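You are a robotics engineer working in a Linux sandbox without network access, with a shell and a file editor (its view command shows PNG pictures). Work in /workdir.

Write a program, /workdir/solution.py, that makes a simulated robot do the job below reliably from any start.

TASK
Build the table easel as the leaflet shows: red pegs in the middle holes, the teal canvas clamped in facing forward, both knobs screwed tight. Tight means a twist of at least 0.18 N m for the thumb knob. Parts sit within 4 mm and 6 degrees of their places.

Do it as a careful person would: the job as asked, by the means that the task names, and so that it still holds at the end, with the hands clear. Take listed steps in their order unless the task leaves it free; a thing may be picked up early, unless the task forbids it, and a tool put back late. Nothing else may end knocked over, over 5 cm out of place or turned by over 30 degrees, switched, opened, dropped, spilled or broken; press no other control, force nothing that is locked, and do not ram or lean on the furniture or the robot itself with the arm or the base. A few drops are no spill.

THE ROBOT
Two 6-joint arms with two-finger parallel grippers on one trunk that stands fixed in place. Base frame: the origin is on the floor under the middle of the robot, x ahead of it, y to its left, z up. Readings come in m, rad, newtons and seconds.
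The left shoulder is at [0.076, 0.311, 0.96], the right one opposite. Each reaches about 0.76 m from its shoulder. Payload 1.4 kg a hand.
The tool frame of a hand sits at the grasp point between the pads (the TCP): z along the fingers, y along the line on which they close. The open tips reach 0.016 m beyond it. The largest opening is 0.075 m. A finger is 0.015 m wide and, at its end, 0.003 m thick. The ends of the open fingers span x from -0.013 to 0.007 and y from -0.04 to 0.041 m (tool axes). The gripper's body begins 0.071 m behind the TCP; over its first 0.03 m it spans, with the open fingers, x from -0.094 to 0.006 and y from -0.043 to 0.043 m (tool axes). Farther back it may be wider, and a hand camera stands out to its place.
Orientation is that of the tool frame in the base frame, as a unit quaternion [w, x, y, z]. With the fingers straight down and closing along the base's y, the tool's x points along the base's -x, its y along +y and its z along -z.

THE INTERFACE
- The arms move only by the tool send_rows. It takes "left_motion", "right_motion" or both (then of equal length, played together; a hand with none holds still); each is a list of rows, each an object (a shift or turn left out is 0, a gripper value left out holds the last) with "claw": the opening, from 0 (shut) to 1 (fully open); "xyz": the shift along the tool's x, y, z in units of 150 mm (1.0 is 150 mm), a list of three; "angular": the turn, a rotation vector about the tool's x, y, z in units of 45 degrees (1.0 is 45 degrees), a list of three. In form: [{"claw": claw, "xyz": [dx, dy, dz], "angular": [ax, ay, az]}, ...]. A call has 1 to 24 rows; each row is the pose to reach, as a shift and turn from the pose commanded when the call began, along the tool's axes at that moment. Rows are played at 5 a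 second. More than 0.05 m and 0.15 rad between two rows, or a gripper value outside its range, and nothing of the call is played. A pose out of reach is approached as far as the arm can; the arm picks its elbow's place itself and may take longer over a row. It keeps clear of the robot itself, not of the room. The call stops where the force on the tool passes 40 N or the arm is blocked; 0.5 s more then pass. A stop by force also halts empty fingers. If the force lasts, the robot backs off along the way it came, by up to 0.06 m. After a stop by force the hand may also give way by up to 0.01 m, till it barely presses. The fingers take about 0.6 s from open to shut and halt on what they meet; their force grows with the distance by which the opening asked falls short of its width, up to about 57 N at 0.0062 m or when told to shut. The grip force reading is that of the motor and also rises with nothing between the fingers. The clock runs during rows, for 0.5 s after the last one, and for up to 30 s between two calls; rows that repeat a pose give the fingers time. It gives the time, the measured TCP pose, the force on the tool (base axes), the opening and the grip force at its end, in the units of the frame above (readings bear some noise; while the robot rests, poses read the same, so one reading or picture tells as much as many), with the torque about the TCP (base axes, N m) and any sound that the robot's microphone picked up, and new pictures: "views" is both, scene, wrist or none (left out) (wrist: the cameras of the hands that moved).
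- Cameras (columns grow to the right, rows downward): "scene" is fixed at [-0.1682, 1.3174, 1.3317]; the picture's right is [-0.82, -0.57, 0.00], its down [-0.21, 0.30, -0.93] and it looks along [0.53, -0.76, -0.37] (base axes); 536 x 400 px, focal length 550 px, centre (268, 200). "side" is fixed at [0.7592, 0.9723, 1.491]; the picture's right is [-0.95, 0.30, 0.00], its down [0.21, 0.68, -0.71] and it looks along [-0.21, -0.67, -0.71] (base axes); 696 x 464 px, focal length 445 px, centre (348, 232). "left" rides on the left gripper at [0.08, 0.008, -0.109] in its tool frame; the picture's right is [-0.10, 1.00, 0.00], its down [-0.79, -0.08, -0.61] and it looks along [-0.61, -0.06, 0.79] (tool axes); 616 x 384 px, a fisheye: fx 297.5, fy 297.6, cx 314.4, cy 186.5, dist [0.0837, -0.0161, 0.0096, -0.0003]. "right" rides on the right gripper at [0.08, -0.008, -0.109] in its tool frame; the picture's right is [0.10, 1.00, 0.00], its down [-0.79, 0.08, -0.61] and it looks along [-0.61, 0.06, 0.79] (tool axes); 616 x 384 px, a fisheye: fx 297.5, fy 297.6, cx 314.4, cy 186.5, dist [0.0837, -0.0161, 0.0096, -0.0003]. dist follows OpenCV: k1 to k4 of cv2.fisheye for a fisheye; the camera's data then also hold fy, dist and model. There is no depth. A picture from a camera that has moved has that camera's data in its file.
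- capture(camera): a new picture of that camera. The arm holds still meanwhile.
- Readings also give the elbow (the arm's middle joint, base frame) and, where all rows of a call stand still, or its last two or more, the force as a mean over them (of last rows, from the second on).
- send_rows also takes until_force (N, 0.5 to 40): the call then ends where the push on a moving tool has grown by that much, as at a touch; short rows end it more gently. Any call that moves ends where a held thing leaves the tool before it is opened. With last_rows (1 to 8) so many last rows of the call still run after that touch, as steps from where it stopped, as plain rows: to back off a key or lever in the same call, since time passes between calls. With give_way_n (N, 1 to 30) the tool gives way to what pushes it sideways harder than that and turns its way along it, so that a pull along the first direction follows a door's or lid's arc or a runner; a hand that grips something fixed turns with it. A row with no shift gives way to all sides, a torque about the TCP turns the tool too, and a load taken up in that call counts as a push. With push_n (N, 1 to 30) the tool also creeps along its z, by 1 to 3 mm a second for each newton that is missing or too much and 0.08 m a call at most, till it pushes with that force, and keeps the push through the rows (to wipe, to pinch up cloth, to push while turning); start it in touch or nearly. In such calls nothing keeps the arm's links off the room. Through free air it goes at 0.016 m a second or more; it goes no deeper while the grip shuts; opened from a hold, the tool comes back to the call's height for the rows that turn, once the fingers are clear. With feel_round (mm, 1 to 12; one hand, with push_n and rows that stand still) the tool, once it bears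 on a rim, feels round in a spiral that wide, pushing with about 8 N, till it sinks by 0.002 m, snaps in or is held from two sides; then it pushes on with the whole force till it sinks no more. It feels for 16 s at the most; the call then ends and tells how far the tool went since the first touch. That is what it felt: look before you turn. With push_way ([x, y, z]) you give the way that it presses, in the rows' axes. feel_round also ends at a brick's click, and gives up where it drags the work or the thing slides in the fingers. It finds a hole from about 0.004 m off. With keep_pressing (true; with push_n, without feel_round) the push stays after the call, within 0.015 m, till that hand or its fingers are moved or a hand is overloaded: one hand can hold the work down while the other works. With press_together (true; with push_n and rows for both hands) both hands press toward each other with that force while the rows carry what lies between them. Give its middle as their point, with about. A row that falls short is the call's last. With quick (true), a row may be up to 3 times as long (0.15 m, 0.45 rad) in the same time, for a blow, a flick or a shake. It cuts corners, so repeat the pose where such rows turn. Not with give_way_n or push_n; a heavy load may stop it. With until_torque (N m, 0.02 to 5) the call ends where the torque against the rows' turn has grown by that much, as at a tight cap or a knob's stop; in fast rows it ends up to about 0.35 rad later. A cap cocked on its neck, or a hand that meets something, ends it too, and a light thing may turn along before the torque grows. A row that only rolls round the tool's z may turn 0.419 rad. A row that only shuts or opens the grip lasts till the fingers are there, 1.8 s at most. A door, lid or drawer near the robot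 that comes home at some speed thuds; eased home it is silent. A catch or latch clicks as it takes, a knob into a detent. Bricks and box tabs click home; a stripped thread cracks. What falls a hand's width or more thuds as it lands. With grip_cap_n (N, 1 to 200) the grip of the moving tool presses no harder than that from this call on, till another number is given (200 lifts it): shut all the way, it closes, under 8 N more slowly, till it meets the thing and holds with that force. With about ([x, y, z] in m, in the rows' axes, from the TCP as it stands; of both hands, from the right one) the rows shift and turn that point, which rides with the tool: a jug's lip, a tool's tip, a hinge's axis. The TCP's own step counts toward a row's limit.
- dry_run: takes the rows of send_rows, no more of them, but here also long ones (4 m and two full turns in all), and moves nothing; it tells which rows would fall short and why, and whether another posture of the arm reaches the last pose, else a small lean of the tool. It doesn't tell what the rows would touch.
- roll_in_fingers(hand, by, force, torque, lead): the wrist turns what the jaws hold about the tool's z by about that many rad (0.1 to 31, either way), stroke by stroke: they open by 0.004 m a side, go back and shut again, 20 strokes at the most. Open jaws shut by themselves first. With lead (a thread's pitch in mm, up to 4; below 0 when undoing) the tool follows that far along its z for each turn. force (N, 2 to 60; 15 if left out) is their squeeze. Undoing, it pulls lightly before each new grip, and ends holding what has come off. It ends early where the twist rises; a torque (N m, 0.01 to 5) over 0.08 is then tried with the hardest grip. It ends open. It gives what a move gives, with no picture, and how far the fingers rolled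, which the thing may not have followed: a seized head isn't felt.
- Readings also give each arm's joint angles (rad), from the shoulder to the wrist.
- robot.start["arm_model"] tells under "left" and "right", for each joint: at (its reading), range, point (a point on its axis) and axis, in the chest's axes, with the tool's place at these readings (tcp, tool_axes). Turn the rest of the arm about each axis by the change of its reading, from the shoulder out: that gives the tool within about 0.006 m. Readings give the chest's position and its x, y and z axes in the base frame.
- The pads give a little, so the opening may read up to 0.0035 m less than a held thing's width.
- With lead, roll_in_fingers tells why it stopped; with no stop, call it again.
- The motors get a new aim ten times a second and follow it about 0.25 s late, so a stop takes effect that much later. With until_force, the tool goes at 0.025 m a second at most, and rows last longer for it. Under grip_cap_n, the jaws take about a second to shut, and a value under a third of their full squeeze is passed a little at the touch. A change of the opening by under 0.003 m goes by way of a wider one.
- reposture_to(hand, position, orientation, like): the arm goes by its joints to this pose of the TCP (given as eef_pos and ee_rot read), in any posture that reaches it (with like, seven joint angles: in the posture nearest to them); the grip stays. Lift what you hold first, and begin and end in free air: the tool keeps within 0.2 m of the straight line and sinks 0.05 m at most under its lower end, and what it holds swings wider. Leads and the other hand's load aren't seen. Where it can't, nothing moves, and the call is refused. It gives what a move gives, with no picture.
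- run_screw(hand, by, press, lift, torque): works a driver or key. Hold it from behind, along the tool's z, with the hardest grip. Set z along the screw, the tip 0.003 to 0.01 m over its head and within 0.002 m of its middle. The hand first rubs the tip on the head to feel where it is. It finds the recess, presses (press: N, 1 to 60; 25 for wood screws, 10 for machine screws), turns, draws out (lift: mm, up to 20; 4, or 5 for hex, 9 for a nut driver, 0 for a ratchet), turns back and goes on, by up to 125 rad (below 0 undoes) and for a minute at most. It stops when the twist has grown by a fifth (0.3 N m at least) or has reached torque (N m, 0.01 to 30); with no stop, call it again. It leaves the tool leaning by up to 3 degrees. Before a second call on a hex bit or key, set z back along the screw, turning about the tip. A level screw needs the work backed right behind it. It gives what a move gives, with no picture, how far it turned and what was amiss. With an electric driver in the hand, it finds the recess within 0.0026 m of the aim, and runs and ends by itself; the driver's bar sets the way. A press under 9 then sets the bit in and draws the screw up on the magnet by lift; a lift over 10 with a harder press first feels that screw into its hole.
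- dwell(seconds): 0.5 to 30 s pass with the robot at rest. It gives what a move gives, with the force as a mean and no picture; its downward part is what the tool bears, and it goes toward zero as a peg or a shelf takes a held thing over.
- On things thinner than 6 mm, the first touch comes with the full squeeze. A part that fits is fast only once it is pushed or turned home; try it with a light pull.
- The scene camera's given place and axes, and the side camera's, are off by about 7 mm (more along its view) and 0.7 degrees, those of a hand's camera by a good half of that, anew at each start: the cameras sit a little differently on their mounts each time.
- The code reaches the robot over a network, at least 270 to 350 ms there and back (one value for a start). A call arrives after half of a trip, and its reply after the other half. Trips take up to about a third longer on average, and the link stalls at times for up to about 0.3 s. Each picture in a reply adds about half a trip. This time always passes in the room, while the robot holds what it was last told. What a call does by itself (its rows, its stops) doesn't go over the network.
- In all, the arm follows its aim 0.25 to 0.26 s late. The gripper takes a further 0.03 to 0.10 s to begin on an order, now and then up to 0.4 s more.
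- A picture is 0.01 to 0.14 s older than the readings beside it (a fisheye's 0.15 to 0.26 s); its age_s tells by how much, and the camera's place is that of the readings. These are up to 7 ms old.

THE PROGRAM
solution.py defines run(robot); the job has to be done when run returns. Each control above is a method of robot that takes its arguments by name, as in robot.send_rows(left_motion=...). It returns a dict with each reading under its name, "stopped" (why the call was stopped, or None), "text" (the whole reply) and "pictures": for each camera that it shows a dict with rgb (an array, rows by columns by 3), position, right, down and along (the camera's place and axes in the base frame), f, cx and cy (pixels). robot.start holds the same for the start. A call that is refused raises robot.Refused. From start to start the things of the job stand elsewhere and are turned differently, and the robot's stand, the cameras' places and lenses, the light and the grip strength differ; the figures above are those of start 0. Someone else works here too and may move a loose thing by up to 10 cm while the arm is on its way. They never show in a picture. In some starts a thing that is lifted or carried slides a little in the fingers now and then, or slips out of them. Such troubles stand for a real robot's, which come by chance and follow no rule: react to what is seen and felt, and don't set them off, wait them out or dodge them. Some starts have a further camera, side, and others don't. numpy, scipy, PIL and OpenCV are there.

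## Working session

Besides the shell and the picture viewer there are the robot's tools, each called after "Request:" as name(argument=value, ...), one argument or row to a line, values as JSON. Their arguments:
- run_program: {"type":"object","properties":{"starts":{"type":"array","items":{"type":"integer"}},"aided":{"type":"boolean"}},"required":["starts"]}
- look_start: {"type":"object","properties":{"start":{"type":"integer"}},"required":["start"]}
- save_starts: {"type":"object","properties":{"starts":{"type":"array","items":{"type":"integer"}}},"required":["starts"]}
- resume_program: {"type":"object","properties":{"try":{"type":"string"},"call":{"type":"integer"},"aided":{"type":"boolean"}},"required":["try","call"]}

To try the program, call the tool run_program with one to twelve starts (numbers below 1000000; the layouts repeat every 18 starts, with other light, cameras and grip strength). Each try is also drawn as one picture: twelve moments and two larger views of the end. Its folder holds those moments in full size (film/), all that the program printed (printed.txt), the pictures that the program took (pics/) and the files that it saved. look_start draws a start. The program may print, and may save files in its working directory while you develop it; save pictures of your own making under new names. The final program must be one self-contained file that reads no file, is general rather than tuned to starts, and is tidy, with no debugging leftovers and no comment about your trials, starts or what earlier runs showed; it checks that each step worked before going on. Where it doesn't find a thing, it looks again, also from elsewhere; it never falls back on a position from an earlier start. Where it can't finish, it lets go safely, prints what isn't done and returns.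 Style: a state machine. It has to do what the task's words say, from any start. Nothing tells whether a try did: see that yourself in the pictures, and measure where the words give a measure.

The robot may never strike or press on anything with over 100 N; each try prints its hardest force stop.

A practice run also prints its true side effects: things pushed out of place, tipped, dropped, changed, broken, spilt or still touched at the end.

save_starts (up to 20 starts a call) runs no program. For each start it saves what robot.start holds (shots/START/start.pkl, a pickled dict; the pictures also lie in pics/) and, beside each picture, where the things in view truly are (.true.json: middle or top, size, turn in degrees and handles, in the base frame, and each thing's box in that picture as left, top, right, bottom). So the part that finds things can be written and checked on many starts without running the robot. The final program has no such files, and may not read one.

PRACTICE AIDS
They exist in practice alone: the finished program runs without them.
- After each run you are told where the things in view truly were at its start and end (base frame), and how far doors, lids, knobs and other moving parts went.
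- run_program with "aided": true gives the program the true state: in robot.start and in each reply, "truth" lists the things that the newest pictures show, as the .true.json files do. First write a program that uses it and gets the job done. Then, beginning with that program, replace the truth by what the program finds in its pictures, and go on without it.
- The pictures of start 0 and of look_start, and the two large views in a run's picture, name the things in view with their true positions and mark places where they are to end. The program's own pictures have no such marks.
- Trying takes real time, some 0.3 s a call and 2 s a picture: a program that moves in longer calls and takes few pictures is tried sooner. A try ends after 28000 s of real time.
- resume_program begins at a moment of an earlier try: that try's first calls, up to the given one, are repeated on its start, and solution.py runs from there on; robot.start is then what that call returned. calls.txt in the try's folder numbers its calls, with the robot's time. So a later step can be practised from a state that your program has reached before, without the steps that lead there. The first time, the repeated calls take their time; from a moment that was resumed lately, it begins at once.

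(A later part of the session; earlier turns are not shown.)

Request:
run_program(
  starts=[210,211,212,213,214,215,216,217,218,219,220,221],
  aided=false,
)

```text
start 210: the program ran to its end; ended at 2560 s after 1164 calls; force stops 0; side effects: none; picture: runs/029_start210/film.png
truly, at the start (base frame, m): easel foot middle [0.534, 0.143, 0.769], turned -98.0 degrees; easel upright middle [0.494, 0.308, 0.747], turned -88.0 degrees; stop peg middle [0.563, -0.04, 0.747], turned 54.0 degrees; palette cup middle [0.458, -0.353, 0.754], turned -38.0 degrees; easel upright middle [0.486, 0.378, 0.747], turned -92.0 degrees; stop peg middle [0.643, -0.294, 0.747], turned -109.0 degrees; palette cup middle [0.517, -0.157, 0.754], turned 43.0 degrees; easel ledge middle [0.502, 0.472, 0.75], turned -16.0 degrees; teal canvas middle [0.737, -0.062, 0.797], turned -102.0 degrees; canvas clamp middle [0.358, 0.094, 0.748], turned -101.0 degrees; head rail middle [0.403, -0.085, 0.746], turned -26.0 degrees; thumb knob middle [0.511, -0.016, 0.75], turned -10.0 degrees; thumb knob middle [0.674, -0.195, 0.75], turned 108.0 degrees; peg block middle [0.562, -0.275, 0.753], turned -90.0 degrees
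truly, at the end (base frame, m): easel foot middle [0.467, 0.152, 0.769], turned -148.0 degrees; easel upright middle [0.513, 0.172, 0.888], turned -148.0 degrees; stop peg middle [0.419, 0.136, 0.827], turned -150.0 degrees; palette cup middle [0.548, 0.222, 0.85], turned 119.0 degrees; easel upright middle [0.429, 0.12, 0.888], turned -148.0 degrees; stop peg middle [0.504, 0.189, 0.827], turned -137.0 degrees; palette cup middle [0.369, 0.109, 0.849], turned 106.0 degrees; easel ledge middle [0.459, 0.166, 0.845], turned -148.0 degrees; teal canvas middle [0.464, 0.158, 0.899], turned -148.0 degrees; canvas clamp middle [0.474, 0.142, 0.951], turned -148.0 degrees; head rail middle [0.485, 0.124, 1.003], turned 32.0 degrees; thumb knob middle [0.529, 0.148, 1.018], turned 45.0 degrees; thumb knob middle [0.445, 0.095, 1.018], turned -115.0 degrees
At 150 s, while trying to pick up the next part: the upright has been moved
At 168 s, while trying to put the held part into its place: the jaws are empty: the upright has slipped out
At 198 s, while trying to pick up the next part: the upright has been moved
At 202 s, while trying to lay an upright flat that rests on its narrow side: the upright has been moved
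At 800 s, while trying to pick up the next part: the fingers stop 11 mm from their place on the canvas
At 928 s, while trying to pick up the next part: the clamp is not where it was
At 956 s, while trying to pick up the next part: the clamp is not where it was
At 983 s, while trying to pick up the next part: the clamp is not where it was
The easel is built.

start 211: the program ran to its end; ended at 2450 s after 1015 calls; force stops 0; side effects: none; picture: runs/029_start211/film.png
truly, at the start (base frame, m): easel foot middle [0.505, 0.132, 0.769], turned -75.0 degrees; easel upright middle [0.481, 0.308, 0.747], turned -93.0 degrees; stop peg middle [0.53, -0.17, 0.747], turned 43.0 degrees; palette cup middle [0.487, -0.319, 0.754], turned 166.0 degrees; easel upright middle [0.509, 0.367, 0.747], turned -89.0 degrees; palette cup middle [0.418, -0.241, 0.754], turned 67.0 degrees; easel ledge middle [0.501, 0.47, 0.75], turned -161.0 degrees; teal canvas middle [0.615, -0.118, 0.797], turned -90.0 degrees; canvas clamp middle [0.704, -0.035, 0.748], turned 106.0 degrees; head rail middle [0.49, -0.067, 0.746], turned -29.0 degrees; thumb knob middle [0.691, -0.179, 0.75], turned -40.0 degrees; thumb knob middle [0.346, -0.146, 0.75], turned 30.0 degrees; peg block middle [0.562, -0.275, 0.753], turned -90.0 degrees; canvas block middle [0.615, -0.118, 0.753], turned -90.0 degrees
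truly, at the end (base frame, m): easel foot middle [0.469, 0.352, 0.769], turned 66.0 degrees; easel upright middle [0.442, 0.31, 0.888], turned 66.0 degrees; palette cup middle [0.527, 0.442, 0.85], turned 111.0 degrees; easel upright middle [0.482, 0.401, 0.888], turned 66.0 degrees; palette cup middle [0.44, 0.248, 0.85], turned 164.0 degrees; easel ledge middle [0.484, 0.345, 0.845], turned 66.0 degrees; teal canvas middle [0.474, 0.347, 0.899], turned 66.0 degrees; canvas clamp middle [0.457, 0.357, 0.951], turned 66.0 degrees; head rail middle [0.438, 0.367, 1.003], turned 66.0 degrees; thumb knob middle [0.456, 0.413, 1.018], turned 81.0 degrees; thumb knob middle [0.415, 0.322, 1.018], turned 140.0 degrees
At 445 s, while trying to pick up the next part: the upright has been moved
At 728 s, while trying to pick up the next part: no hand can bring the ledge to its place
The easel is built.

start 212: the program ran to its end; ended at 4875 s after 1828 calls; force stops 0; side effects: none; picture: runs/029_start212/film.png
truly, at the start (base frame, m): easel foot middle [0.538, 0.236, 0.769], turned -178.0 degrees; easel upright middle [0.531, 0.405, 0.747], turned -84.0 degrees; stop peg middle [0.474, -0.128, 0.764], turned -94.0 degrees; palette cup middle [0.396, -0.179, 0.754], turned 16.0 degrees; easel upright middle [0.544, 0.456, 0.747], turned -90.0 degrees; stop peg middle [0.641, -0.199, 0.747], turned 112.0 degrees; palette cup middle [0.615, -0.077, 0.754], turned -168.0 degrees; easel ledge middle [0.538, 0.558, 0.75], turned 165.0 degrees; teal canvas middle [0.756, 0.113, 0.797], turned -103.0 degrees; canvas clamp middle [0.45, 0.059, 0.749], turned 29.0 degrees; head rail middle [0.492, -0.043, 0.746], turned 0.0 degrees; thumb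 knob middle [0.416, -0.12, 0.75], turned -162.0 degrees; thumb knob middle [0.602, -0.011, 0.75], turned -7.0 degrees; peg block middle [0.472, -0.152, 0.753], turned -94.0 degrees
truly, at the end (base frame, m): easel foot middle [0.598, 0.39, 0.835], turned 165.0 degrees; easel upright middle [0.674, 0.488, 0.787], turned 166.0 degrees; palette cup middle [0.666, 0.121, 0.754], turned -93.0 degrees; easel upright middle [0.577, 0.513, 0.788], turned 166.0 degrees; stop peg middle [0.38, 0.49, 0.747], turned -100.0 degrees; palette cup middle [0.528, 0.422, 0.754], turned -172.0 degrees; easel ledge middle [0.621, 0.482, 0.778], turned 162.0 degrees; teal canvas middle [0.642, -0.165, 0.748], turned -166.0 degrees; canvas clamp middle [0.626, 0.507, 0.776], turned 165.0 degrees; head rail middle [0.652, 0.611, 0.758], turned -14.0 degrees; thumb knob middle [0.608, 0.638, 0.755], turned -13.0 degrees; thumb knob middle [0.705, 0.614, 0.755], turned -138.0 degrees
push a block back to where it stood: stopped in row 24 (left hand): the arm was blocked
At 1134 s, while trying to push a block back to where it stood: stopped in row 20 (left hand): the arm was blocked
At 1151 s, while trying to push a block back to where it stood: stopped in row 20 (left hand): the arm was blocked
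At 1167 s, while trying to push a block back to where it stood: stopped in row 21 (left hand): the arm was blocked
At 1183 s, while trying to push a block back to where it stood: stopped in row 21 (left hand): the arm was blocked
At 1242 s, while trying to put the held part into its place: the rail cannot go into its place as it is held
At 1242 s, while trying to put the held part into its place: the rail cannot go into its place as it is held
At 1440 s, while trying to see whether the part is home, and push it home if not: the canvas should hold the jaws 16 mm apart, but they shut to 0 mm
At 1579 s, while trying to look for a thing that is not where it was: the canvas is nowhere to be seen
At 1664 s, while trying to see whether the part is home, and push it home if not: the canvas should hold the jaws 16 mm apart, but they shut to 0 mm
At 1795 s, while trying to look for a thing that is not where it was: the canvas is nowhere to be seen
At 1854 s, while trying to see whether the part is home, and push it home if not: the canvas should hold the jaws 16 mm apart, but they shut to 0 mm
At 1987 s, while trying to look for a thing that is not where it was: the canvas is nowhere to be seen
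At 2028 s, while trying to see whether the part is home, and push it home if not: the canvas should hold the jaws 16 mm apart, but they shut to 0 mm
At 2149 s, while trying to look for a thing that is not where it was: the canvas is nowhere to be seen
At 2177 s, while trying to pick up the next part: the knob has been moved
At 3193 s, while trying to pick up the next part: the cup is not where it was
At 3300 s, while trying to look for a thing that is not where it was: the cup is nowhere to be seen
At 3318 s, while trying to pick up the next part: the cup is not where it was
At 3470 s, while trying to push a part to where a hand can take it: the cup is not where it was
At 3527 s, while trying to pick up the next part: the cup is not where it was
At 3635 s, while trying to pick up the next part: the cup is not where it was
At 3755 s, while trying to pick up the next part: the cup lies another way up
Not done: peg, peg, ledge, canvas, canvas block back in its place

start 213: the program ran to its end; ended at 1410 s after 560 calls; force stops 4, the hardest at 43 N; side effects: easel upright1 on the floor; easel ledge on the floor; picture: runs/029_start213/film.png
truly, at the start (base frame, m): easel foot middle [0.511, 0.217, 0.769], turned -5.0 degrees; easel upright middle [0.522, 0.377, 0.747], turned -86.0 degrees; stop peg middle [0.595, -0.18, 0.764], turned -157.0 degrees; palette cup middle [0.434, -0.211, 0.754], turned 21.0 degrees; easel upright middle [0.554, 0.456, 0.747], turned -93.0 degrees; stop peg middle [0.633, -0.081, 0.747], turned 174.0 degrees; palette cup middle [0.477, -0.13, 0.754], turned 64.0 degrees; easel ledge middle [0.571, 0.562, 0.75], turned 17.0 degrees; teal canvas middle [0.712, 0.084, 0.797], turned -113.0 degrees;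 canvas clamp middle [0.541, 0.022, 0.748], turned 20.0 degrees; head rail middle [0.508, -0.062, 0.746], turned 3.0 degrees; thumb knob middle [0.403, -0.05, 0.75], turned -176.0 degrees; thumb knob middle [0.676, -0.061, 0.75], turned 25.0 degrees; peg block middle [0.608, -0.216, 0.753], turned -103.0 degrees
truly, at the end (base frame, m): easel foot middle [0.436, 0.133, 0.769], turned -74.0 degrees; easel upright middle [0.429, 0.231, 0.786], turned -70.0 degrees; stop peg middle [0.441, -0.067, 0.747], turned -137.0 degrees; palette cup middle [0.434, -0.211, 0.754], turned 21.0 degrees; easel upright middle [0.386, 0.22, 0.028], turned -31.0 degrees; stop peg middle [0.55, 0.133, 0.747], turned 129.0 degrees; palette cup middle [0.477, -0.13, 0.754], turned 64.0 degrees; easel ledge middle [0.294, 0.162, 0.03], turned -28.0 degrees; teal canvas middle [0.514, 0.15, 0.776], turned -77.0 degrees; canvas clamp middle [0.557, 0.04, 0.764], turned 23.0 degrees; head rail middle [0.549, 0.372, 0.746], turned 7.0 degrees; thumb knob middle [0.433, -0.087, 0.754], turned 178.0 degrees; thumb knob middle [0.676, -0.061, 0.75], turned 25.0 degrees
ked
At 883 s, while trying to slide the easel to where the hands can work on it: stopped in row 13 (left hand): the force on the tool passed its limit at 43 N (the readings are from after the stop)
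At 906 s, while trying to slide the easel to where the hands can work on it: the left hand is not where it was sent
At 927 s, while trying to slide the easel to where the hands can work on it: the left hand is not where it was sent
At 949 s, while trying to slide the easel to where the hands can work on it: the left hand is not where it was sent
At 964 s, while trying to slide the easel to where the hands can work on it: stopped in row 7 (left hand): the force on the tool passed its limit at 40 N (the readings are from after the stop)
At 986 s, while trying to slide the easel to where the hands can work on it: the left hand is not where it was sent
At 1016 s, while trying to slide the easel to where the hands can work on it: the foot is not where it was
At 1245 s, while trying to look for a thing that is not where it was: the canvas is nowhere to be seen
At 1374 s, while trying to move a part out of the way: the clamp is in the easel's way and cannot be moved
At 1374 s, while trying to move a part out of the way: the clamp is in the easel's way and cannot be moved
At 1374 s, while trying to move a part out of the way: the clamp is in the easel's way and cannot be moved
At 1374 s, while trying to move a part out of the way: the clamp is in the easel's way and cannot be moved
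At 1374 s, while trying to move a part out of the way: the clamp is in the easel's way and cannot be moved
At 1374 s, while trying to move a part out of the way: the clamp is in the easel's way and cannot be moved
At 1374 s, while trying to move a part out of the way: the clamp is in the easel's way and cannot be moved
At 1374 s, while trying to move a part out of the way: the clamp is in the easel's way and cannot be moved
At 1374 s, while trying to move a part out of the way: the clamp is in the easel's way and cannot be moved
At 1374 s, while trying to move a part out of the way: the clamp is in the easel's way and cannot be moved
At 1374 s, while trying to move a part out of the way: the clamp is in the easel's way and cannot be moved
At 1374 s, while trying to move a part out of the way: the clamp is in the easel's way and cannot be moved
At 1374 s, while trying to move a part out of the way: the clamp is in the easel's way and cannot be moved
Not done: clamp, rail, knob, knob, cup, cup

start 214: the program ran to its end; ended at 894 s after 366 calls; force stops 0; side effects: easel upright0 on the floor; picture: runs/029_start214/film.png
truly, at the start (base frame, m): easel foot middle [0.499, 0.296, 0.769], turned 94.0 degrees; easel upright middle [0.448, 0.467, 0.747], turned -90.0 degrees; stop peg middle [0.465, -0.037, 0.747], turned -71.0 degrees; palette cup middle [0.385, -0.15, 0.754], turned -1.0 degrees; easel upright middle [0.444, 0.506, 0.747], turned -90.0 degrees; stop peg middle [0.574, -0.079, 0.747], turned 77.0 degrees; palette cup middle [0.62, -0.207, 0.754], turned -109.0 degrees; easel ledge middle [0.41, 0.567, 0.75], turned -2.0 degrees; teal canvas middle [0.571, 0.044, 0.797], turned -89.0 degrees; canvas clamp middle [0.36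, 0.089, 0.748], turned -40.0 degrees; head rail middle [0.355, -0.02, 0.746], turned 0.0 degrees; thumb knob middle [0.739, 0.071, 0.75], turned 157.0 degrees; thumb knob middle [0.498, 0.02, 0.75], turned 160.0 degrees; peg block middle [0.512, -0.125, 0.753], turned -90.0 degrees; canvas block middle [0.571, 0.044, 0.753], turned -89.0 degrees
truly, at the end (base frame, m): easel foot middle [0.5, 0.295, 0.769], turned 94.0 degrees; easel upright middle [0.066, 0.418, 0.01], turned -158.0 degrees; stop peg middle [0.465, -0.037, 0.747], turned -71.0 degrees; palette cup middle [0.385, -0.15, 0.754], turned -1.0 degrees; easel upright middle [0.497, 0.245, 0.888], turned -86.0 degrees; palette cup middle [0.62, -0.207, 0.754], turned -109.0 degrees; easel ledge middle [0.41, 0.567, 0.75], turned -2.0 degrees; teal canvas middle [0.571, 0.044, 0.797], turned -89.0 degrees; canvas clamp middle [0.36, 0.089, 0.748], turned -40.0 degrees; head rail middle [0.355, 0.38, 0.746], turned 60.0 degrees; thumb knob middle [0.721, 0.163, 0.75], turned 167.0 degrees; thumb knob middle [0.498, 0.02, 0.75], turned 160.0 degrees
At 168 s, while trying to put a held part back on the table: the jaws are empty: the upright has slipped out
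At 370 s, while trying to look for a thing that is not where it was: the upright is nowhere to be seen
At 374 s, while trying to pick up the next part: the upright is not where it was
At 526 s, while trying to pick up the next part: the upright has been moved
At 758 s, while trying to put the held part into its place: the upright does not go into its place
At 761 s, while trying to put the held part into its place: the upright cannot go into its place as it is held
At 792 s, while trying to pick up the next part: the upright has been moved
At 797 s, while trying to pick up the next part: the upright has been moved
At 800 s, while trying to pick up the next part: the upright has been moved
At 808 s, while trying to pick up the next part: the upright has been moved
At 834 s, while trying to put the held part into its place: the jaws are empty: the upright has slipped out
At 867 s, while trying to pick up the next part: the upright has been moved
At 871 s, while trying to pick up the next part: the upright has been moved
At 880 s, while trying to pick up the next part: the upright has been moved
At 890 s, while trying to pick up the next part: the upright has been moved
Not done: upright, peg, peg, ledge, canvas, clamp, rail, knob, knob, cup, cup

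start 215: the program ran to its end; ended at 2212 s after 952 calls; force stops 0; side effects: none; picture: runs/029_start215/film.png
truly, at the start (base frame, m): easel foot middle [0.502, 0.199, 0.769], turned -86.0 degrees; easel upright middle [0.44, 0.357, 0.747], turned -94.0 degrees; stop peg middle [0.404, -0.183, 0.747], turned -130.0 degrees; palette cup middle [0.412, -0.255, 0.754], turned -6.0 degrees; easel upright middle [0.446, 0.407, 0.747], turned -91.0 degrees; stop peg middle [0.544, -0.309, 0.747], turned 95.0 degrees; palette cup middle [0.686, 0.005, 0.754], turned 58.0 degrees; easel ledge middle [0.458, 0.483, 0.75], turned -8.0 degrees; teal canvas middle [0.567, -0.032, 0.797], turned -92.0 degrees; canvas clamp middle [0.343, -0.01, 0.748], turned -72.0 degrees; head rail middle [0.429, -0.125, 0.746], turned -171.0 degrees; thumb knob middle [0.322, -0.165, 0.75], turned 15.0 degrees; thumb knob middle [0.667, -0.203, 0.75], turned -163.0 degrees; peg block middle [0.512, -0.225, 0.753], turned -90.0 degrees; canvas block middle [0.567, -0.032, 0.753], turned -92.0 degrees
truly, at the end (base frame, m): easel foot middle [0.388, 0.004, 0.769], turned -76.0 degrees; easel upright middle [0.406, -0.043, 0.888], turned -77.0 degrees; stop peg middle [0.364, 0.049, 0.827], turned -71.0 degrees; palette cup middle [0.346, 0.103, 0.85], turned 21.0 degrees; easel upright middle [0.383, 0.054, 0.888], turned -77.0 degrees; stop peg middle [0.388, -0.048, 0.827], turned -100.0 degrees; palette cup middle [0.396, -0.104, 0.85], turned 102.0 degrees; easel ledge middle [0.371, -0.001, 0.845], turned -77.0 degrees; teal canvas middle [0.382, 0.0, 0.899], turned -76.0 degrees; canvas clamp middle [0.4, 0.006, 0.951], turned -76.0 degrees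; head rail middle [0.42, 0.012, 1.003], turned 104.0 degrees; thumb knob middle [0.411, 0.06, 1.019], turned 54.0 degrees; thumb knob middle [0.434, -0.036, 1.019], turned -171.0 degrees
At 94 s, while trying to put the held part into its place: the jaws are empty: the upright has slipped out
At 511 s, while trying to pick up the next part: no hand can bring the ledge to its place
The easel is built.

start 216: the program ran to its end; ended at 2242 s after 956 calls; force stops 2, the hardest at 40 N; side effects: none; picture: runs/029_start216/film.png
truly, at the start (base frame, m): easel foot middle [0.528, 0.221, 0.769], turned -94.0 degrees; easel upright middle [0.54, 0.376, 0.747], turned -94.0 degrees; stop peg middle [0.74, 0.046, 0.747], turned 112.0 degrees; palette cup middle [0.427, -0.079, 0.754], turned -113.0 degrees; easel upright middle [0.528, 0.442, 0.747], turned -86.0 degrees; stop peg middle [0.578, -0.293, 0.747], turned -1.0 degrees; palette cup middle [0.568, 0.0, 0.754], turned 176.0 degrees; easel ledge middle [0.55, 0.585, 0.75], turned 143.0 degrees; teal canvas middle [0.665, -0.018, 0.797], turned -90.0 degrees; canvas clamp middle [0.452, 0.021, 0.748], turned 167.0 degrees; head rail middle [0.47, -0.166, 0.746], turned 153.0 degrees; thumb knob middle [0.742, -0.078, 0.75], turned 180.0 degrees; thumb knob middle [0.509, -0.267, 0.75], turned -110.0 degrees; peg block middle [0.612, -0.175, 0.753], turned -90.0 degrees; canvas block middle [0.665, -0.018, 0.753], turned -90.0 degrees
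truly, at the end (base frame, m): easel foot middle [0.502, 0.177, 0.769], turned -136.0 degrees; easel upright middle [0.471, 0.137, 0.888], turned 44.0 degrees; stop peg middle [0.53, 0.22, 0.827], turned -161.0 degrees; palette cup middle [0.427, -0.079, 0.754], turned -113.0 degrees; easel upright middle [0.543, 0.206, 0.888], turned -136.0 degrees; palette cup middle [0.568, 0.0, 0.754], turned 176.0 degrees; easel ledge middle [0.491, 0.189, 0.845], turned -136.0 degrees; teal canvas middle [0.498, 0.183, 0.899], turned -137.0 degrees; canvas clamp middle [0.511, 0.168, 0.951], turned -136.0 degrees; head rail middle [0.526, 0.153, 1.003], turned -137.0 degrees; thumb knob middle [0.769, -0.228, 0.75], turned -136.0 degrees; thumb knob middle [0.563, 0.185, 1.018], turned 4.0 degrees
At 653 s, while trying to pick up the next part: no hand can bring the upright to its place
At 2005 s, while trying to pick up the next part: the fingers stop 11 mm from their place on the knob
At 2052 s, while trying to slide the easel to where the hands can work on it: stopped in row 6 (left hand): the force on the tool passed its limit at 40 N (the readings are from after the stop)
At 2108 s, while trying to pick up the next part: the knob is not where it was
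At 2136 s, while trying to pick up the next part: the arm fell short of its way
At 2177 s, while trying to pick up the next part: no hand can bring the knob to its place
At 2232 s, while trying to pick up the next part: stopped in row 12 (right hand): the force on the tool passed its limit at 40 N (the readings are from after the stop)
At 2236 s, while trying to pick up the next part: no hand reaches the knob
At 2236 s, while trying to pick up the next part: no hand reaches the knob
At 2236 s, while trying to pick up the next part: no hand reaches the knob
At 2236 s, while trying to pick up the next part: no hand reaches the knob
At 2236 s, while trying to pick up the next part: no hand reaches the knob
At 2236 s, while trying to pick up the next part: no hand reaches the knob
At 2236 s, while trying to pick up the next part: no hand reaches the knob
Not done: knob, cup, cup

start 217: the program ran to its end; ended at 2592 s after 1120 calls; force stops 0; side effects: none; picture: runs/029_start217/film.png
truly, at the start (base frame, m): easel foot middle [0.544, 0.16, 0.769], turned 94.0 degrees; easel upright middle [0.497, 0.352, 0.747], turned -88.0 degrees; stop peg middle [0.57, -0.119, 0.747], turned 8.0 degrees; palette cup middle [0.539, -0.05, 0.754], turned -16.0 degrees; easel upright middle [0.464, 0.412, 0.747], turned -82.0 degrees; stop peg middle [0.466, -0.279, 0.747], turned -116.0 degrees; palette cup middle [0.751, -0.244, 0.754], turned 152.0 degrees; easel ledge middle [0.497, 0.498, 0.75], turned 4.0 degrees; teal canvas middle [0.653, -0.084, 0.797], turned -85.0 degrees; canvas clamp middle [0.434, -0.092, 0.748], turned 49.0 degrees; head rail middle [0.329, -0.069, 0.746], turned -78.0 degrees; thumb knob middle [0.371, 0.091,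 0.75], turned 146.0 degrees; thumb knob middle [0.5, -0.229, 0.75], turned 122.0 degrees
truly, at the end (base frame, m): easel foot middle [0.445, 0.172, 0.769], turned 44.0 degrees; easel upright middle [0.476, 0.212, 0.888], turned -137.0 degrees; stop peg middle [0.489, 0.199, 0.827], turned 46.0 degrees; palette cup middle [0.378, 0.087, 0.849], turned 70.0 degrees; easel upright middle [0.404, 0.143, 0.888], turned -137.0 degrees; stop peg middle [0.418, 0.128, 0.827], turned 45.0 degrees; palette cup middle [0.533, 0.233, 0.85], turned 73.0 degrees; easel ledge middle [0.456, 0.16, 0.845], turned 43.0 degrees; teal canvas middle [0.45, 0.169, 0.899], turned 43.0 degrees; canvas clamp middle [0.436, 0.181, 0.951], turned 43.0 degrees; head rail middle [0.422, 0.197, 1.003], turned 44.0 degrees; thumb knob middle [0.384, 0.164, 1.019], turned -121.0 degrees; thumb knob middle [0.456, 0.233, 1.019], turned -132.0 degrees
At 319 s, while trying to slide the easel to where the hands can work on it: the arm fell short of its way
At 571 s, while trying to pick up the next part: no hand can bring the ledge to its place
The easel is built.

start 218: the program ran to its end; ended at 2125 s after 848 calls; force stops 0; side effects: easel canvas block tipped; easel peg block was pushed out of place; picture: runs/029_start218/film.png
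truly, at the start (base frame, m): easel foot middle [0.575, 0.154, 0.769], turned -88.0 degrees; easel upright middle [0.515, 0.347, 0.747], turned -82.0 degrees; stop peg middle [0.58, -0.092, 0.747], turned 128.0 degrees; palette cup middle [0.418, 0.068, 0.754], turned -4.0 degrees; easel upright middle [0.531, 0.407, 0.747], turned -91.0 degrees; stop peg middle [0.695, -0.219, 0.747], turned -95.0 degrees; palette cup middle [0.544, -0.299, 0.754], turned 88.0 degrees; easel ledge middle [0.51, 0.466, 0.75], turned -1.0 degrees; teal canvas middle [0.664, -0.068, 0.797], turned -89.0 degrees; canvas clamp middle [0.404, 0.191, 0.748], turned -110.0 degrees; head rail middle [0.467, -0.076, 0.746], turned -41.0 degrees; thumb knob middle [0.488, -0.248, 0.75], turned 5.0 degrees; thumb knob middle [0.73, -0.102, 0.75], turned 158.0 degrees
truly, at the end (base frame, m): easel foot middle [0.576, 0.054, 0.769], turned 167.0 degrees; easel upright middle [0.526, 0.059, 0.888], turned 167.0 degrees; stop peg middle [0.531, 0.078, 0.827], turned 163.0 degrees; palette cup middle [0.418, 0.068, 0.754], turned -4.0 degrees; easel upright middle [0.623, 0.035, 0.888], turned 167.0 degrees; stop peg middle [0.628, 0.054, 0.827], turned 174.0 degrees; palette cup middle [0.544, -0.299, 0.754], turned 88.0 degrees; easel ledge middle [0.58, 0.071, 0.845], turned 167.0 degrees; teal canvas middle [0.569, -0.166, 0.765], turned -85.0 degrees; canvas clamp middle [0.404, 0.191, 0.748], turned -110.0 degrees; head rail middle [0.466, -0.076, 0.746], turned -42.0 degrees; thumb knob middle [0.488, -0.248, 0.75], turned 5.0 degrees; thumb knob middle [0.712, -0.161, 0.75], turned 156.0 degrees
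At 74 s, while trying to push a part to where a hand can take it: the upright has been moved
At 89 s, while trying to push a part to where a hand can take it: the jaws are empty: the upright has slipped out
At 114 s, while trying to push a part to where a hand can take it: the upright has been moved
At 1376 s, while trying to look for a thing that is not where it was: the canvas is nowhere to be seen
At 1492 s, while trying to push a part to where a hand can take it: the canvas block is not where it was
At 1626 s, while trying to look for a thing that is not where it was: the canvas is nowhere to be seen
At 1643 s, while trying to pick up the next part: the canvas should hold the jaws 16 mm apart, but they shut to 0 mm
At 1897 s, while trying to look for a thing that is not where it was: the canvas is nowhere to be seen
At 2022 s, while trying to pick up the next part: the canvas should hold the jaws 16 mm apart, but they shut to 0 mm
At 2120 s, while trying to look for a thing that is not where it was: the canvas is nowhere to be seen
Not done: canvas, clamp, rail, knob, knob, cup, cup, peg block back in its place

start 219: the program ran to its end; ended at 2233 s after 996 calls; force stops 0; side effects: none; picture: runs/029_start219/film.png
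truly, at the start (base frame, m): easel foot middle [0.511, 0.277, 0.769], turned -89.0 degrees; easel upright middle [0.469, 0.432, 0.747], turned -96.0 degrees; stop peg middle [0.427, -0.061, 0.747], turned -73.0 degrees; palette cup middle [0.688, -0.125, 0.754], turned 80.0 degrees; easel upright middle [0.47, 0.549, 0.747], turned -89.0 degrees; stop peg middle [0.351, -0.124, 0.747], turned -177.0 degrees; palette cup middle [0.524, -0.011, 0.754], turned -16.0 degrees; easel ledge middle [0.488, 0.667, 0.75], turned 20.0 degrees; teal canvas middle [0.674, 0.067, 0.797], turned -99.0 degrees; canvas clamp middle [0.454, 0.078, 0.749], turned -7.0 degrees; head rail middle [0.332, 0.072, 0.746], turned -84.0 degrees; thumb knob middle [0.45, 0.004, 0.75], turned 108.0 degrees; thumb knob middle [0.365, -0.071, 0.75], turned -139.0 degrees; peg block middle [0.562, -0.125, 0.753], turned -90.0 degrees; canvas block middle [0.674, 0.067, 0.753], turned -99.0 degrees
truly, at the end (base frame, m): easel foot middle [0.461, 0.17, 0.769], turned -139.0 degrees; easel upright middle [0.504, 0.197, 0.888], turned -139.0 degrees; stop peg middle [0.415, 0.148, 0.827], turned -141.0 degrees; palette cup middle [0.53, 0.252, 0.85], turned -41.0 degrees; easel upright middle [0.429, 0.132, 0.888], turned -139.0 degrees; stop peg middle [0.491, 0.212, 0.827], turned -130.0 degrees; palette cup middle [0.37, 0.114, 0.849], turned 39.0 degrees; easel ledge middle [0.45, 0.183, 0.845], turned -139.0 degrees; teal canvas middle [0.455, 0.174, 0.899], turned -140.0 degrees; canvas clamp middle [0.469, 0.161, 0.951], turned -139.0 degrees; head rail middle [0.483, 0.145, 1.003], turned 40.0 degrees; thumb knob middle [0.448, 0.111, 1.018], turned -162.0 degrees; thumb knob middle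 [0.522, 0.175, 1.019], turned -55.0 degrees
At 812 s, while trying to pick up the next part: the clamp is not where it was
At 834 s, while trying to pick up the next part: the clamp is not where it was
At 943 s, while trying to pick up the next part: the rail is not where it was
The easel is built.

start 220: the program ran to its end; ended at 2541 s after 1085 calls; force stops 0; side effects: none; picture: runs/029_start220/film.png
truly, at the start (base frame, m): easel foot middle [0.361, 0.294, 0.769], turned -89.0 degrees; easel upright middle [0.358, 0.444, 0.747], turned -92.0 degrees; stop peg middle [0.441, -0.023, 0.747], turned -157.0 degrees; palette cup middle [0.665, 0.0, 0.754], turned 77.0 degrees; easel upright middle [0.382, 0.509, 0.747], turned -95.0 degrees; stop peg middle [0.647, -0.088, 0.747], turned 105.0 degrees; palette cup middle [0.37, 0.019, 0.754], turned -110.0 degrees; easel ledge middle [0.416, 0.681, 0.75], turned -115.0 degrees; teal canvas middle [0.637, 0.159, 0.797], turned -91.0 degrees; canvas clamp middle [0.434, 0.114, 0.749], turned -9.0 degrees; head rail middle [0.266, -0.023, 0.746], turned 84.0 degrees; thumb knob middle [0.516, 0.029, 0.75], turned -47.0 degrees; thumb knob middle [0.366, -0.092, 0.75], turned -59.0 degrees; canvas block middle [0.637, 0.159, 0.753], turned -91.0 degrees; peg block middle [0.462, -0.125, 0.753], turned -90.0 degrees
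truly, at the end (base frame, m): easel foot middle [0.358, 0.144, 0.769], turned -150.0 degrees; easel upright middle [0.319, 0.112, 0.888], turned -150.0 degrees; palette cup middle [0.442, 0.213, 0.85], turned -29.0 degrees; easel upright middle [0.405, 0.163, 0.888], turned -150.0 degrees; palette cup middle [0.258, 0.104, 0.85], turned -95.0 degrees; easel ledge middle [0.35, 0.159, 0.845], turned -150.0 degrees; teal canvas middle [0.354, 0.149, 0.899], turned -150.0 degrees; canvas clamp middle [0.365, 0.133, 0.951], turned -150.0 degrees; head rail middle [0.376, 0.115, 1.003], turned -149.0 degrees; thumb knob middle [0.333, 0.087, 1.018], turned 11.0 degrees; thumb knob middle [0.419, 0.138, 1.018], turned 35.0 degrees
At 572 s, while trying to pick up the next part: no hand can bring the ledge to its place
At 608 s, while trying to slide the easel to where the hands can work on it: the arm fell short of its way
At 650 s, while trying to pick up the next part: no hand can bring the ledge to its place
At 682 s, while trying to pick up the next part: no hand can bring the ledge to its place
At 720 s, while trying to pick up the next part: no hand can bring the ledge to its place
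At 755 s, while trying to pick up the next part: no hand can bring the ledge to its place
At 805 s, while trying to pick up the next part: no hand can bring the ledge to its place
At 843 s, while trying to pick up the next part: no hand can bring the ledge to its place
At 1126 s, while trying to pick up the next part: no clear way for the right arm
At 1210 s, while trying to pick up the next part: the clamp is not where it was
The easel is built.

start 221: the program ran to its end; ended at 2196 s after 826 calls; force stops 0; side effects: easel foot on the floor; picture: runs/029_start221/film.png
truly, at the start (base frame, m): easel foot middle [0.511, 0.158, 0.769], turned -88.0 degrees; easel upright middle [0.474, 0.339, 0.747], turned -97.0 degrees; stop peg middle [0.534, -0.037, 0.747], turned 66.0 degrees; palette cup middle [0.429, -0.203, 0.754], turned 31.0 degrees; easel upright middle [0.47, 0.418, 0.747], turned -96.0 degrees; stop peg middle [0.62, -0.239, 0.747], turned 166.0 degrees; palette cup middle [0.614, -0.312, 0.754], turned -18.0 degrees; easel ledge middle [0.47, 0.512, 0.75], turned -7.0 degrees; teal canvas middle [0.664, -0.067, 0.797], turned -112.0 degrees; canvas clamp middle [0.416, -0.015, 0.749], turned -11.0 degrees; head rail middle [0.514, -0.116, 0.746], turned 175.0 degrees; thumb knob middle [0.391, -0.113, 0.75], turned -3.0 degrees; thumb knob middle [0.351, -0.165, 0.75], turned -51.0 degrees; peg block middle [0.562, -0.225, 0.753], turned -90.0 degrees
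truly, at the end (base frame, m): easel foot middle [0.168, 0.386, 0.099], turned -23.0 degrees; easel upright middle [0.076, 0.296, 0.065], turned -23.0 degrees; stop peg middle [0.534, -0.037, 0.747], turned 66.0 degrees; palette cup middle [0.429, -0.203, 0.754], turned 31.0 degrees; easel upright middle [0.166, 0.254, 0.065], turned -23.0 degrees; stop peg middle [0.62, -0.239, 0.747], turned 166.0 degrees; palette cup middle [0.614, -0.312, 0.754], turned -18.0 degrees; easel ledge middle [0.47, 0.512, 0.75], turned -7.0 degrees; teal canvas middle [0.664, -0.067, 0.797], turned -112.0 degrees; canvas clamp middle [0.416, -0.015, 0.749], turned -11.0 degrees; head rail middle [0.514, -0.116, 0.746], turned 175.0 degrees; thumb knob middle [0.391, -0.113, 0.75], turned -3.0 degrees; thumb knob middle [0.351, -0.165, 0.75], turned -51.0 degrees
At 145 s, while trying to pick up the next part: the upright has been moved
At 226 s, while trying to put the held part into its place: the upright stops high in its mortise
At 308 s, while trying to put the held part into its place: the upright stops high in its mortise
At 338 s, while trying to put a held part back on the table: the arm fell short of its way
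At 537 s, while trying to look for a thing that is not where it was: the upright is nowhere to be seen
At 738 s, while trying to look for a thing that is not where it was: the upright is nowhere to be seen
At 925 s, while trying to look for a thing that is not where it was: the upright is nowhere to be seen
At 1126 s, while trying to look for a thing that is not where it was: the upright is nowhere to be seen
At 1346 s, while trying to look for a thing that is not where it was: the upright is nowhere to be seen
At 1578 s, while trying to look for a thing that is not where it was: the upright is nowhere to be seen
At 1782 s, while trying to look for a thing that is not where it was: the upright is nowhere to be seen
At 1981 s, while trying to look for a thing that is not where it was: the upright is nowhere to be seen
At 2191 s, while trying to look for a thing that is not where it was: the upright is nowhere to be seen
Not done: upright, peg, peg, ledge, canvas, clamp, rail, knob, knob, cup, cup
```

```bash
cd /workdir; ls -d */029* 2>/dev/null | head -14; for d in $(ls -d */029_start* 2>/dev/null); do echo "== $d"; tail -n 14 $d/printed.txt | cut -c1-220; done
```

```text
runs/029_start210
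runs/029_start211
runs/029_start212
runs/029_start213
runs/029_start214
runs/029_start215
runs/029_start216
runs/029_start217
runs/029_start218
runs/029_start219
runs/029_start220
runs/029_start221
== runs/029_start210
At 150 s, while trying to pick up the next part: the upright has been moved
At 168 s, while trying to put the held part into its place: the jaws are empty: the upright has slipped out
At 198 s, while trying to pick up the next part: the upright has been moved
At 202 s, while trying to lay an upright flat that rests on its narrow side: the upright has been moved
At 800 s, while trying to pick up the next part: the fingers stop 11 mm from their place on the canvas
At 928 s, while trying to pick up the next part: the clamp is not where it was
At 956 s, while trying to pick up the next part: the clamp is not where it was
At 983 s, while trying to pick up the next part: the clamp is not where it was
The easel is built.
== runs/029_start211
At 445 s, while trying to pick up the next part: the upright has been moved
At 728 s, while trying to pick up the next part: no hand can bring the ledge to its place
The easel is built.
== runs/029_start212
At 1795 s, while trying to look for a thing that is not where it was: the canvas is nowhere to be seen
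At 1854 s, while trying to see whether the part is home, and push it home if not: the canvas should hold the jaws 16 mm apart, but they shut to 0 mm
At 1987 s, while trying to look for a thing that is not where it was: the canvas is nowhere to be seen
At 2028 s, while trying to see whether the part is home, and push it home if not: the canvas should hold the jaws 16 mm apart, but they shut to 0 mm
At 2149 s, while trying to look for a thing that is not where it was: the canvas is nowhere to be seen
At 2177 s, while trying to pick up the next part: the knob has been moved
At 3193 s, while trying to pick up the next part: the cup is not where it was
At 3300 s, while trying to look for a thing that is not where it was: the cup is nowhere to be seen
At 3318 s, while trying to pick up the next part: the cup is not where it was
At 3470 s, while trying to push a part to where a hand can take it: the cup is not where it was
At 3527 s, while trying to pick up the next part: the cup is not where it was
At 3635 s, while trying to pick up the next part: the cup is not where it was
At 3755 s, while trying to pick up the next part: the cup lies another way up
Not done: peg, peg, ledge, canvas, canvas block back in its place
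== runs/029_start213
At 1374 s, while trying to move a part out of the way: the clamp is in the easel's way and cannot be moved
At 1374 s, while trying to move a part out of the way: the clamp is in the easel's way and cannot be moved
At 1374 s, while trying to move a part out of the way: the clamp is in the easel's way and cannot be moved
At 1374 s, while trying to move a part out of the way: the clamp is in the easel's way and cannot be moved
At 1374 s, while trying to move a part out of the way: the clamp is in the easel's way and cannot be moved
At 1374 s, while trying to move a part out of the way: the clamp is in the easel's way and cannot be moved
At 1374 s, while trying to move a part out of the way: the clamp is in the easel's way and cannot be moved
At 1374 s, while trying to move a part out of the way: the clamp is in the easel's way and cannot be moved
At 1374 s, while trying to move a part out of the way: the clamp is in the easel's way and cannot be moved
At 1374 s, while trying to move a part out of the way: the clamp is in the easel's way and cannot be moved
At 1374 s, while trying to move a part out of the way: the clamp is in the easel's way and cannot be moved
At 1374 s, while trying to move a part out of the way: the clamp is in the easel's way and cannot be moved
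At 1374 s, while trying to move a part out of the way: the clamp is in the easel's way and cannot be moved
Not done: clamp, rail, knob, knob, cup, cup
== runs/029_start214
At 374 s, while trying to pick up the next part: the upright is not where it was
At 526 s, while trying to pick up the next part: the upright has been moved
At 758 s, while trying to put the held part into its place: the upright does not go into its place
At 761 s, while trying to put the held part into its place: the upright cannot go into its place as it is held
At 792 s, while trying to pick up the next part: the upright has been moved
At 797 s, while trying to pick up the next part: the upright has been moved
At 800 s, while trying to pick up the next part: the upright has been moved
At 808 s, while trying to pick up the next part: the upright has been moved
At 834 s, while trying to put the held part into its place: the jaws are empty: the upright has slipped out
At 867 s, while trying to pick up the next part: the upright has been moved
At 871 s, while trying to pick up the next part: the upright has been moved
At 880 s, while trying to pick up the next part: the upright has been moved
At 890 s, while trying to pick up the next part: the upright has been moved
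Not done: upright, peg, peg, ledge, canvas, clamp, rail, knob, knob, cup, cup
== runs/029_start215
At 94 s, while trying to put the held part into its place: the jaws are empty: the upright has slipped out
At 511 s, while trying to pick up the next part: no hand can bring the ledge to its place
The easel is built.
== runs/029_start216
At 2005 s, while trying to pick up the next part: the fingers stop 11 mm from their place on the knob
At 2052 s, while trying to slide the easel to where the hands can work on it: stopped in row 6 (left hand): the force on the tool passed its limit at 40 N (the readings are from after the stop)
At 2108 s, while trying to pick up the next part: the knob is not where it was
At 2136 s, while trying to pick up the next part: the arm fell short of its way
At 2177 s, while trying to pick up the next part: no hand can bring the knob to its place
At 2232 s, while trying to pick up the next part: stopped in row 12 (right hand): the force on the tool passed its limit at 40 N (the readings are from after the stop)
At 2236 s, while trying to pick up the next part: no hand reaches the knob
At 2236 s, while trying to pick up the next part: no hand reaches the knob
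At 2236 s, while trying to pick up the next part: no hand reaches the knob
At 2236 s, while trying to pick up the next part: no hand reaches the knob
At 2236 s, while trying to pick up the next part: no hand reaches the knob
At 2236 s, while trying to pick up the next part: no hand reaches the knob
At 2236 s, while trying to pick up the next part: no hand reaches the knob
Not done: knob, cup, cup
== runs/029_start217
At 319 s, while trying to slide the easel to where the hands can work on it: the arm fell short of its way
At 571 s, while trying to pick up the next part: no hand can bring the ledge to its place
The easel is built.
== runs/029_start218
At 74 s, while trying to push a part to where a hand can take it: the upright has been moved
At 89 s, while trying to push a part to where a hand can take it: the jaws are empty: the upright has slipped out
At 114 s, while trying to push a part to where a hand can take it: the upright has been moved
At 1376 s, while trying to look for a thing that is not where it was: the canvas is nowhere to be seen
At 1492 s, while trying to push a part to where a hand can take it: the canvas block is not where it was
At 1626 s, while trying to look for a thing that is not where it was: the canvas is nowhere to be seen
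At 1643 s, while trying to pick up the next part: the canvas should hold the jaws 16 mm apart, but they shut to 0 mm
At 1897 s, while trying to look for a thing that is not where it was: the canvas is nowhere to be seen
At 2022 s, while trying to pick up the next part: the canvas should hold the jaws 16 mm apart, but they shut to 0 mm
At 2120 s, while trying to look for a thing that is not where it was: the canvas is nowhere to be seen
Not done: canvas, clamp, rail, knob, knob, cup, cup, peg block back in its place
== runs/029_start219
At 812 s, while trying to pick up the next part: the clamp is not where it was
At 834 s, while trying to pick up the next part: the clamp is not where it was
At 943 s, while trying to pick up the next part: the rail is not where it was
The easel is built.
== runs/029_start220
At 572 s, while trying to pick up the next part: no hand can bring the ledge to its place
At 608 s, while trying to slide the easel to where the hands can work on it: the arm fell short of its way
At 650 s, while trying to pick up the next part: no hand can bring the ledge to its place
At 682 s, while trying to pick up the next part: no hand can bring the ledge to its place
At 720 s, while trying to pick up the next part: no hand can bring the ledge to its place
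At 755 s, while trying to pick up the next part: no hand can bring the ledge to its place
At 805 s, while trying to pick up the next part: no hand can bring the ledge to its place
At 843 s, while trying to pick up the next part: no hand can bring the ledge to its place
At 1126 s, while trying to pick up the next part: no clear way for the right arm
At 1210 s, while trying to pick up the next part: the clamp is not where it was
The easel is built.
== runs/029_start221
At 145 s, while trying to pick up the next part: the upright has been moved
At 226 s, while trying to put the held part into its place: the upright stops high in its mortise
At 308 s, while trying to put the held part into its place: the upright stops high in its mortise
At 338 s, while trying to put a held part back on the table: the arm fell short of its way
At 537 s, while trying to look for a thing that is not where it was: the upright is nowhere to be seen
At 738 s, while trying to look for a thing that is not where it was: the upright is nowhere to be seen
At 925 s, while trying to look for a thing that is not where it was: the upright is nowhere to be seen
At 1126 s, while trying to look for a thing that is not where it was: the upright is nowhere to be seen
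At 1346 s, while trying to look for a thing that is not where it was: the upright is nowhere to be seen
At 1578 s, while trying to look for a thing that is not where it was: the upright is nowhere to be seen
At 1782 s, while trying to look for a thing that is not where it was: the upright is nowhere to be seen
At 1981 s, while trying to look for a thing that is not where it was: the upright is nowhere to be seen
At 2191 s, while trying to look for a thing that is not where it was: the upright is nowhere to be seen
Not done: upright, peg, peg, ledge, canvas, clamp, rail, knob, knob, cup, cup
```

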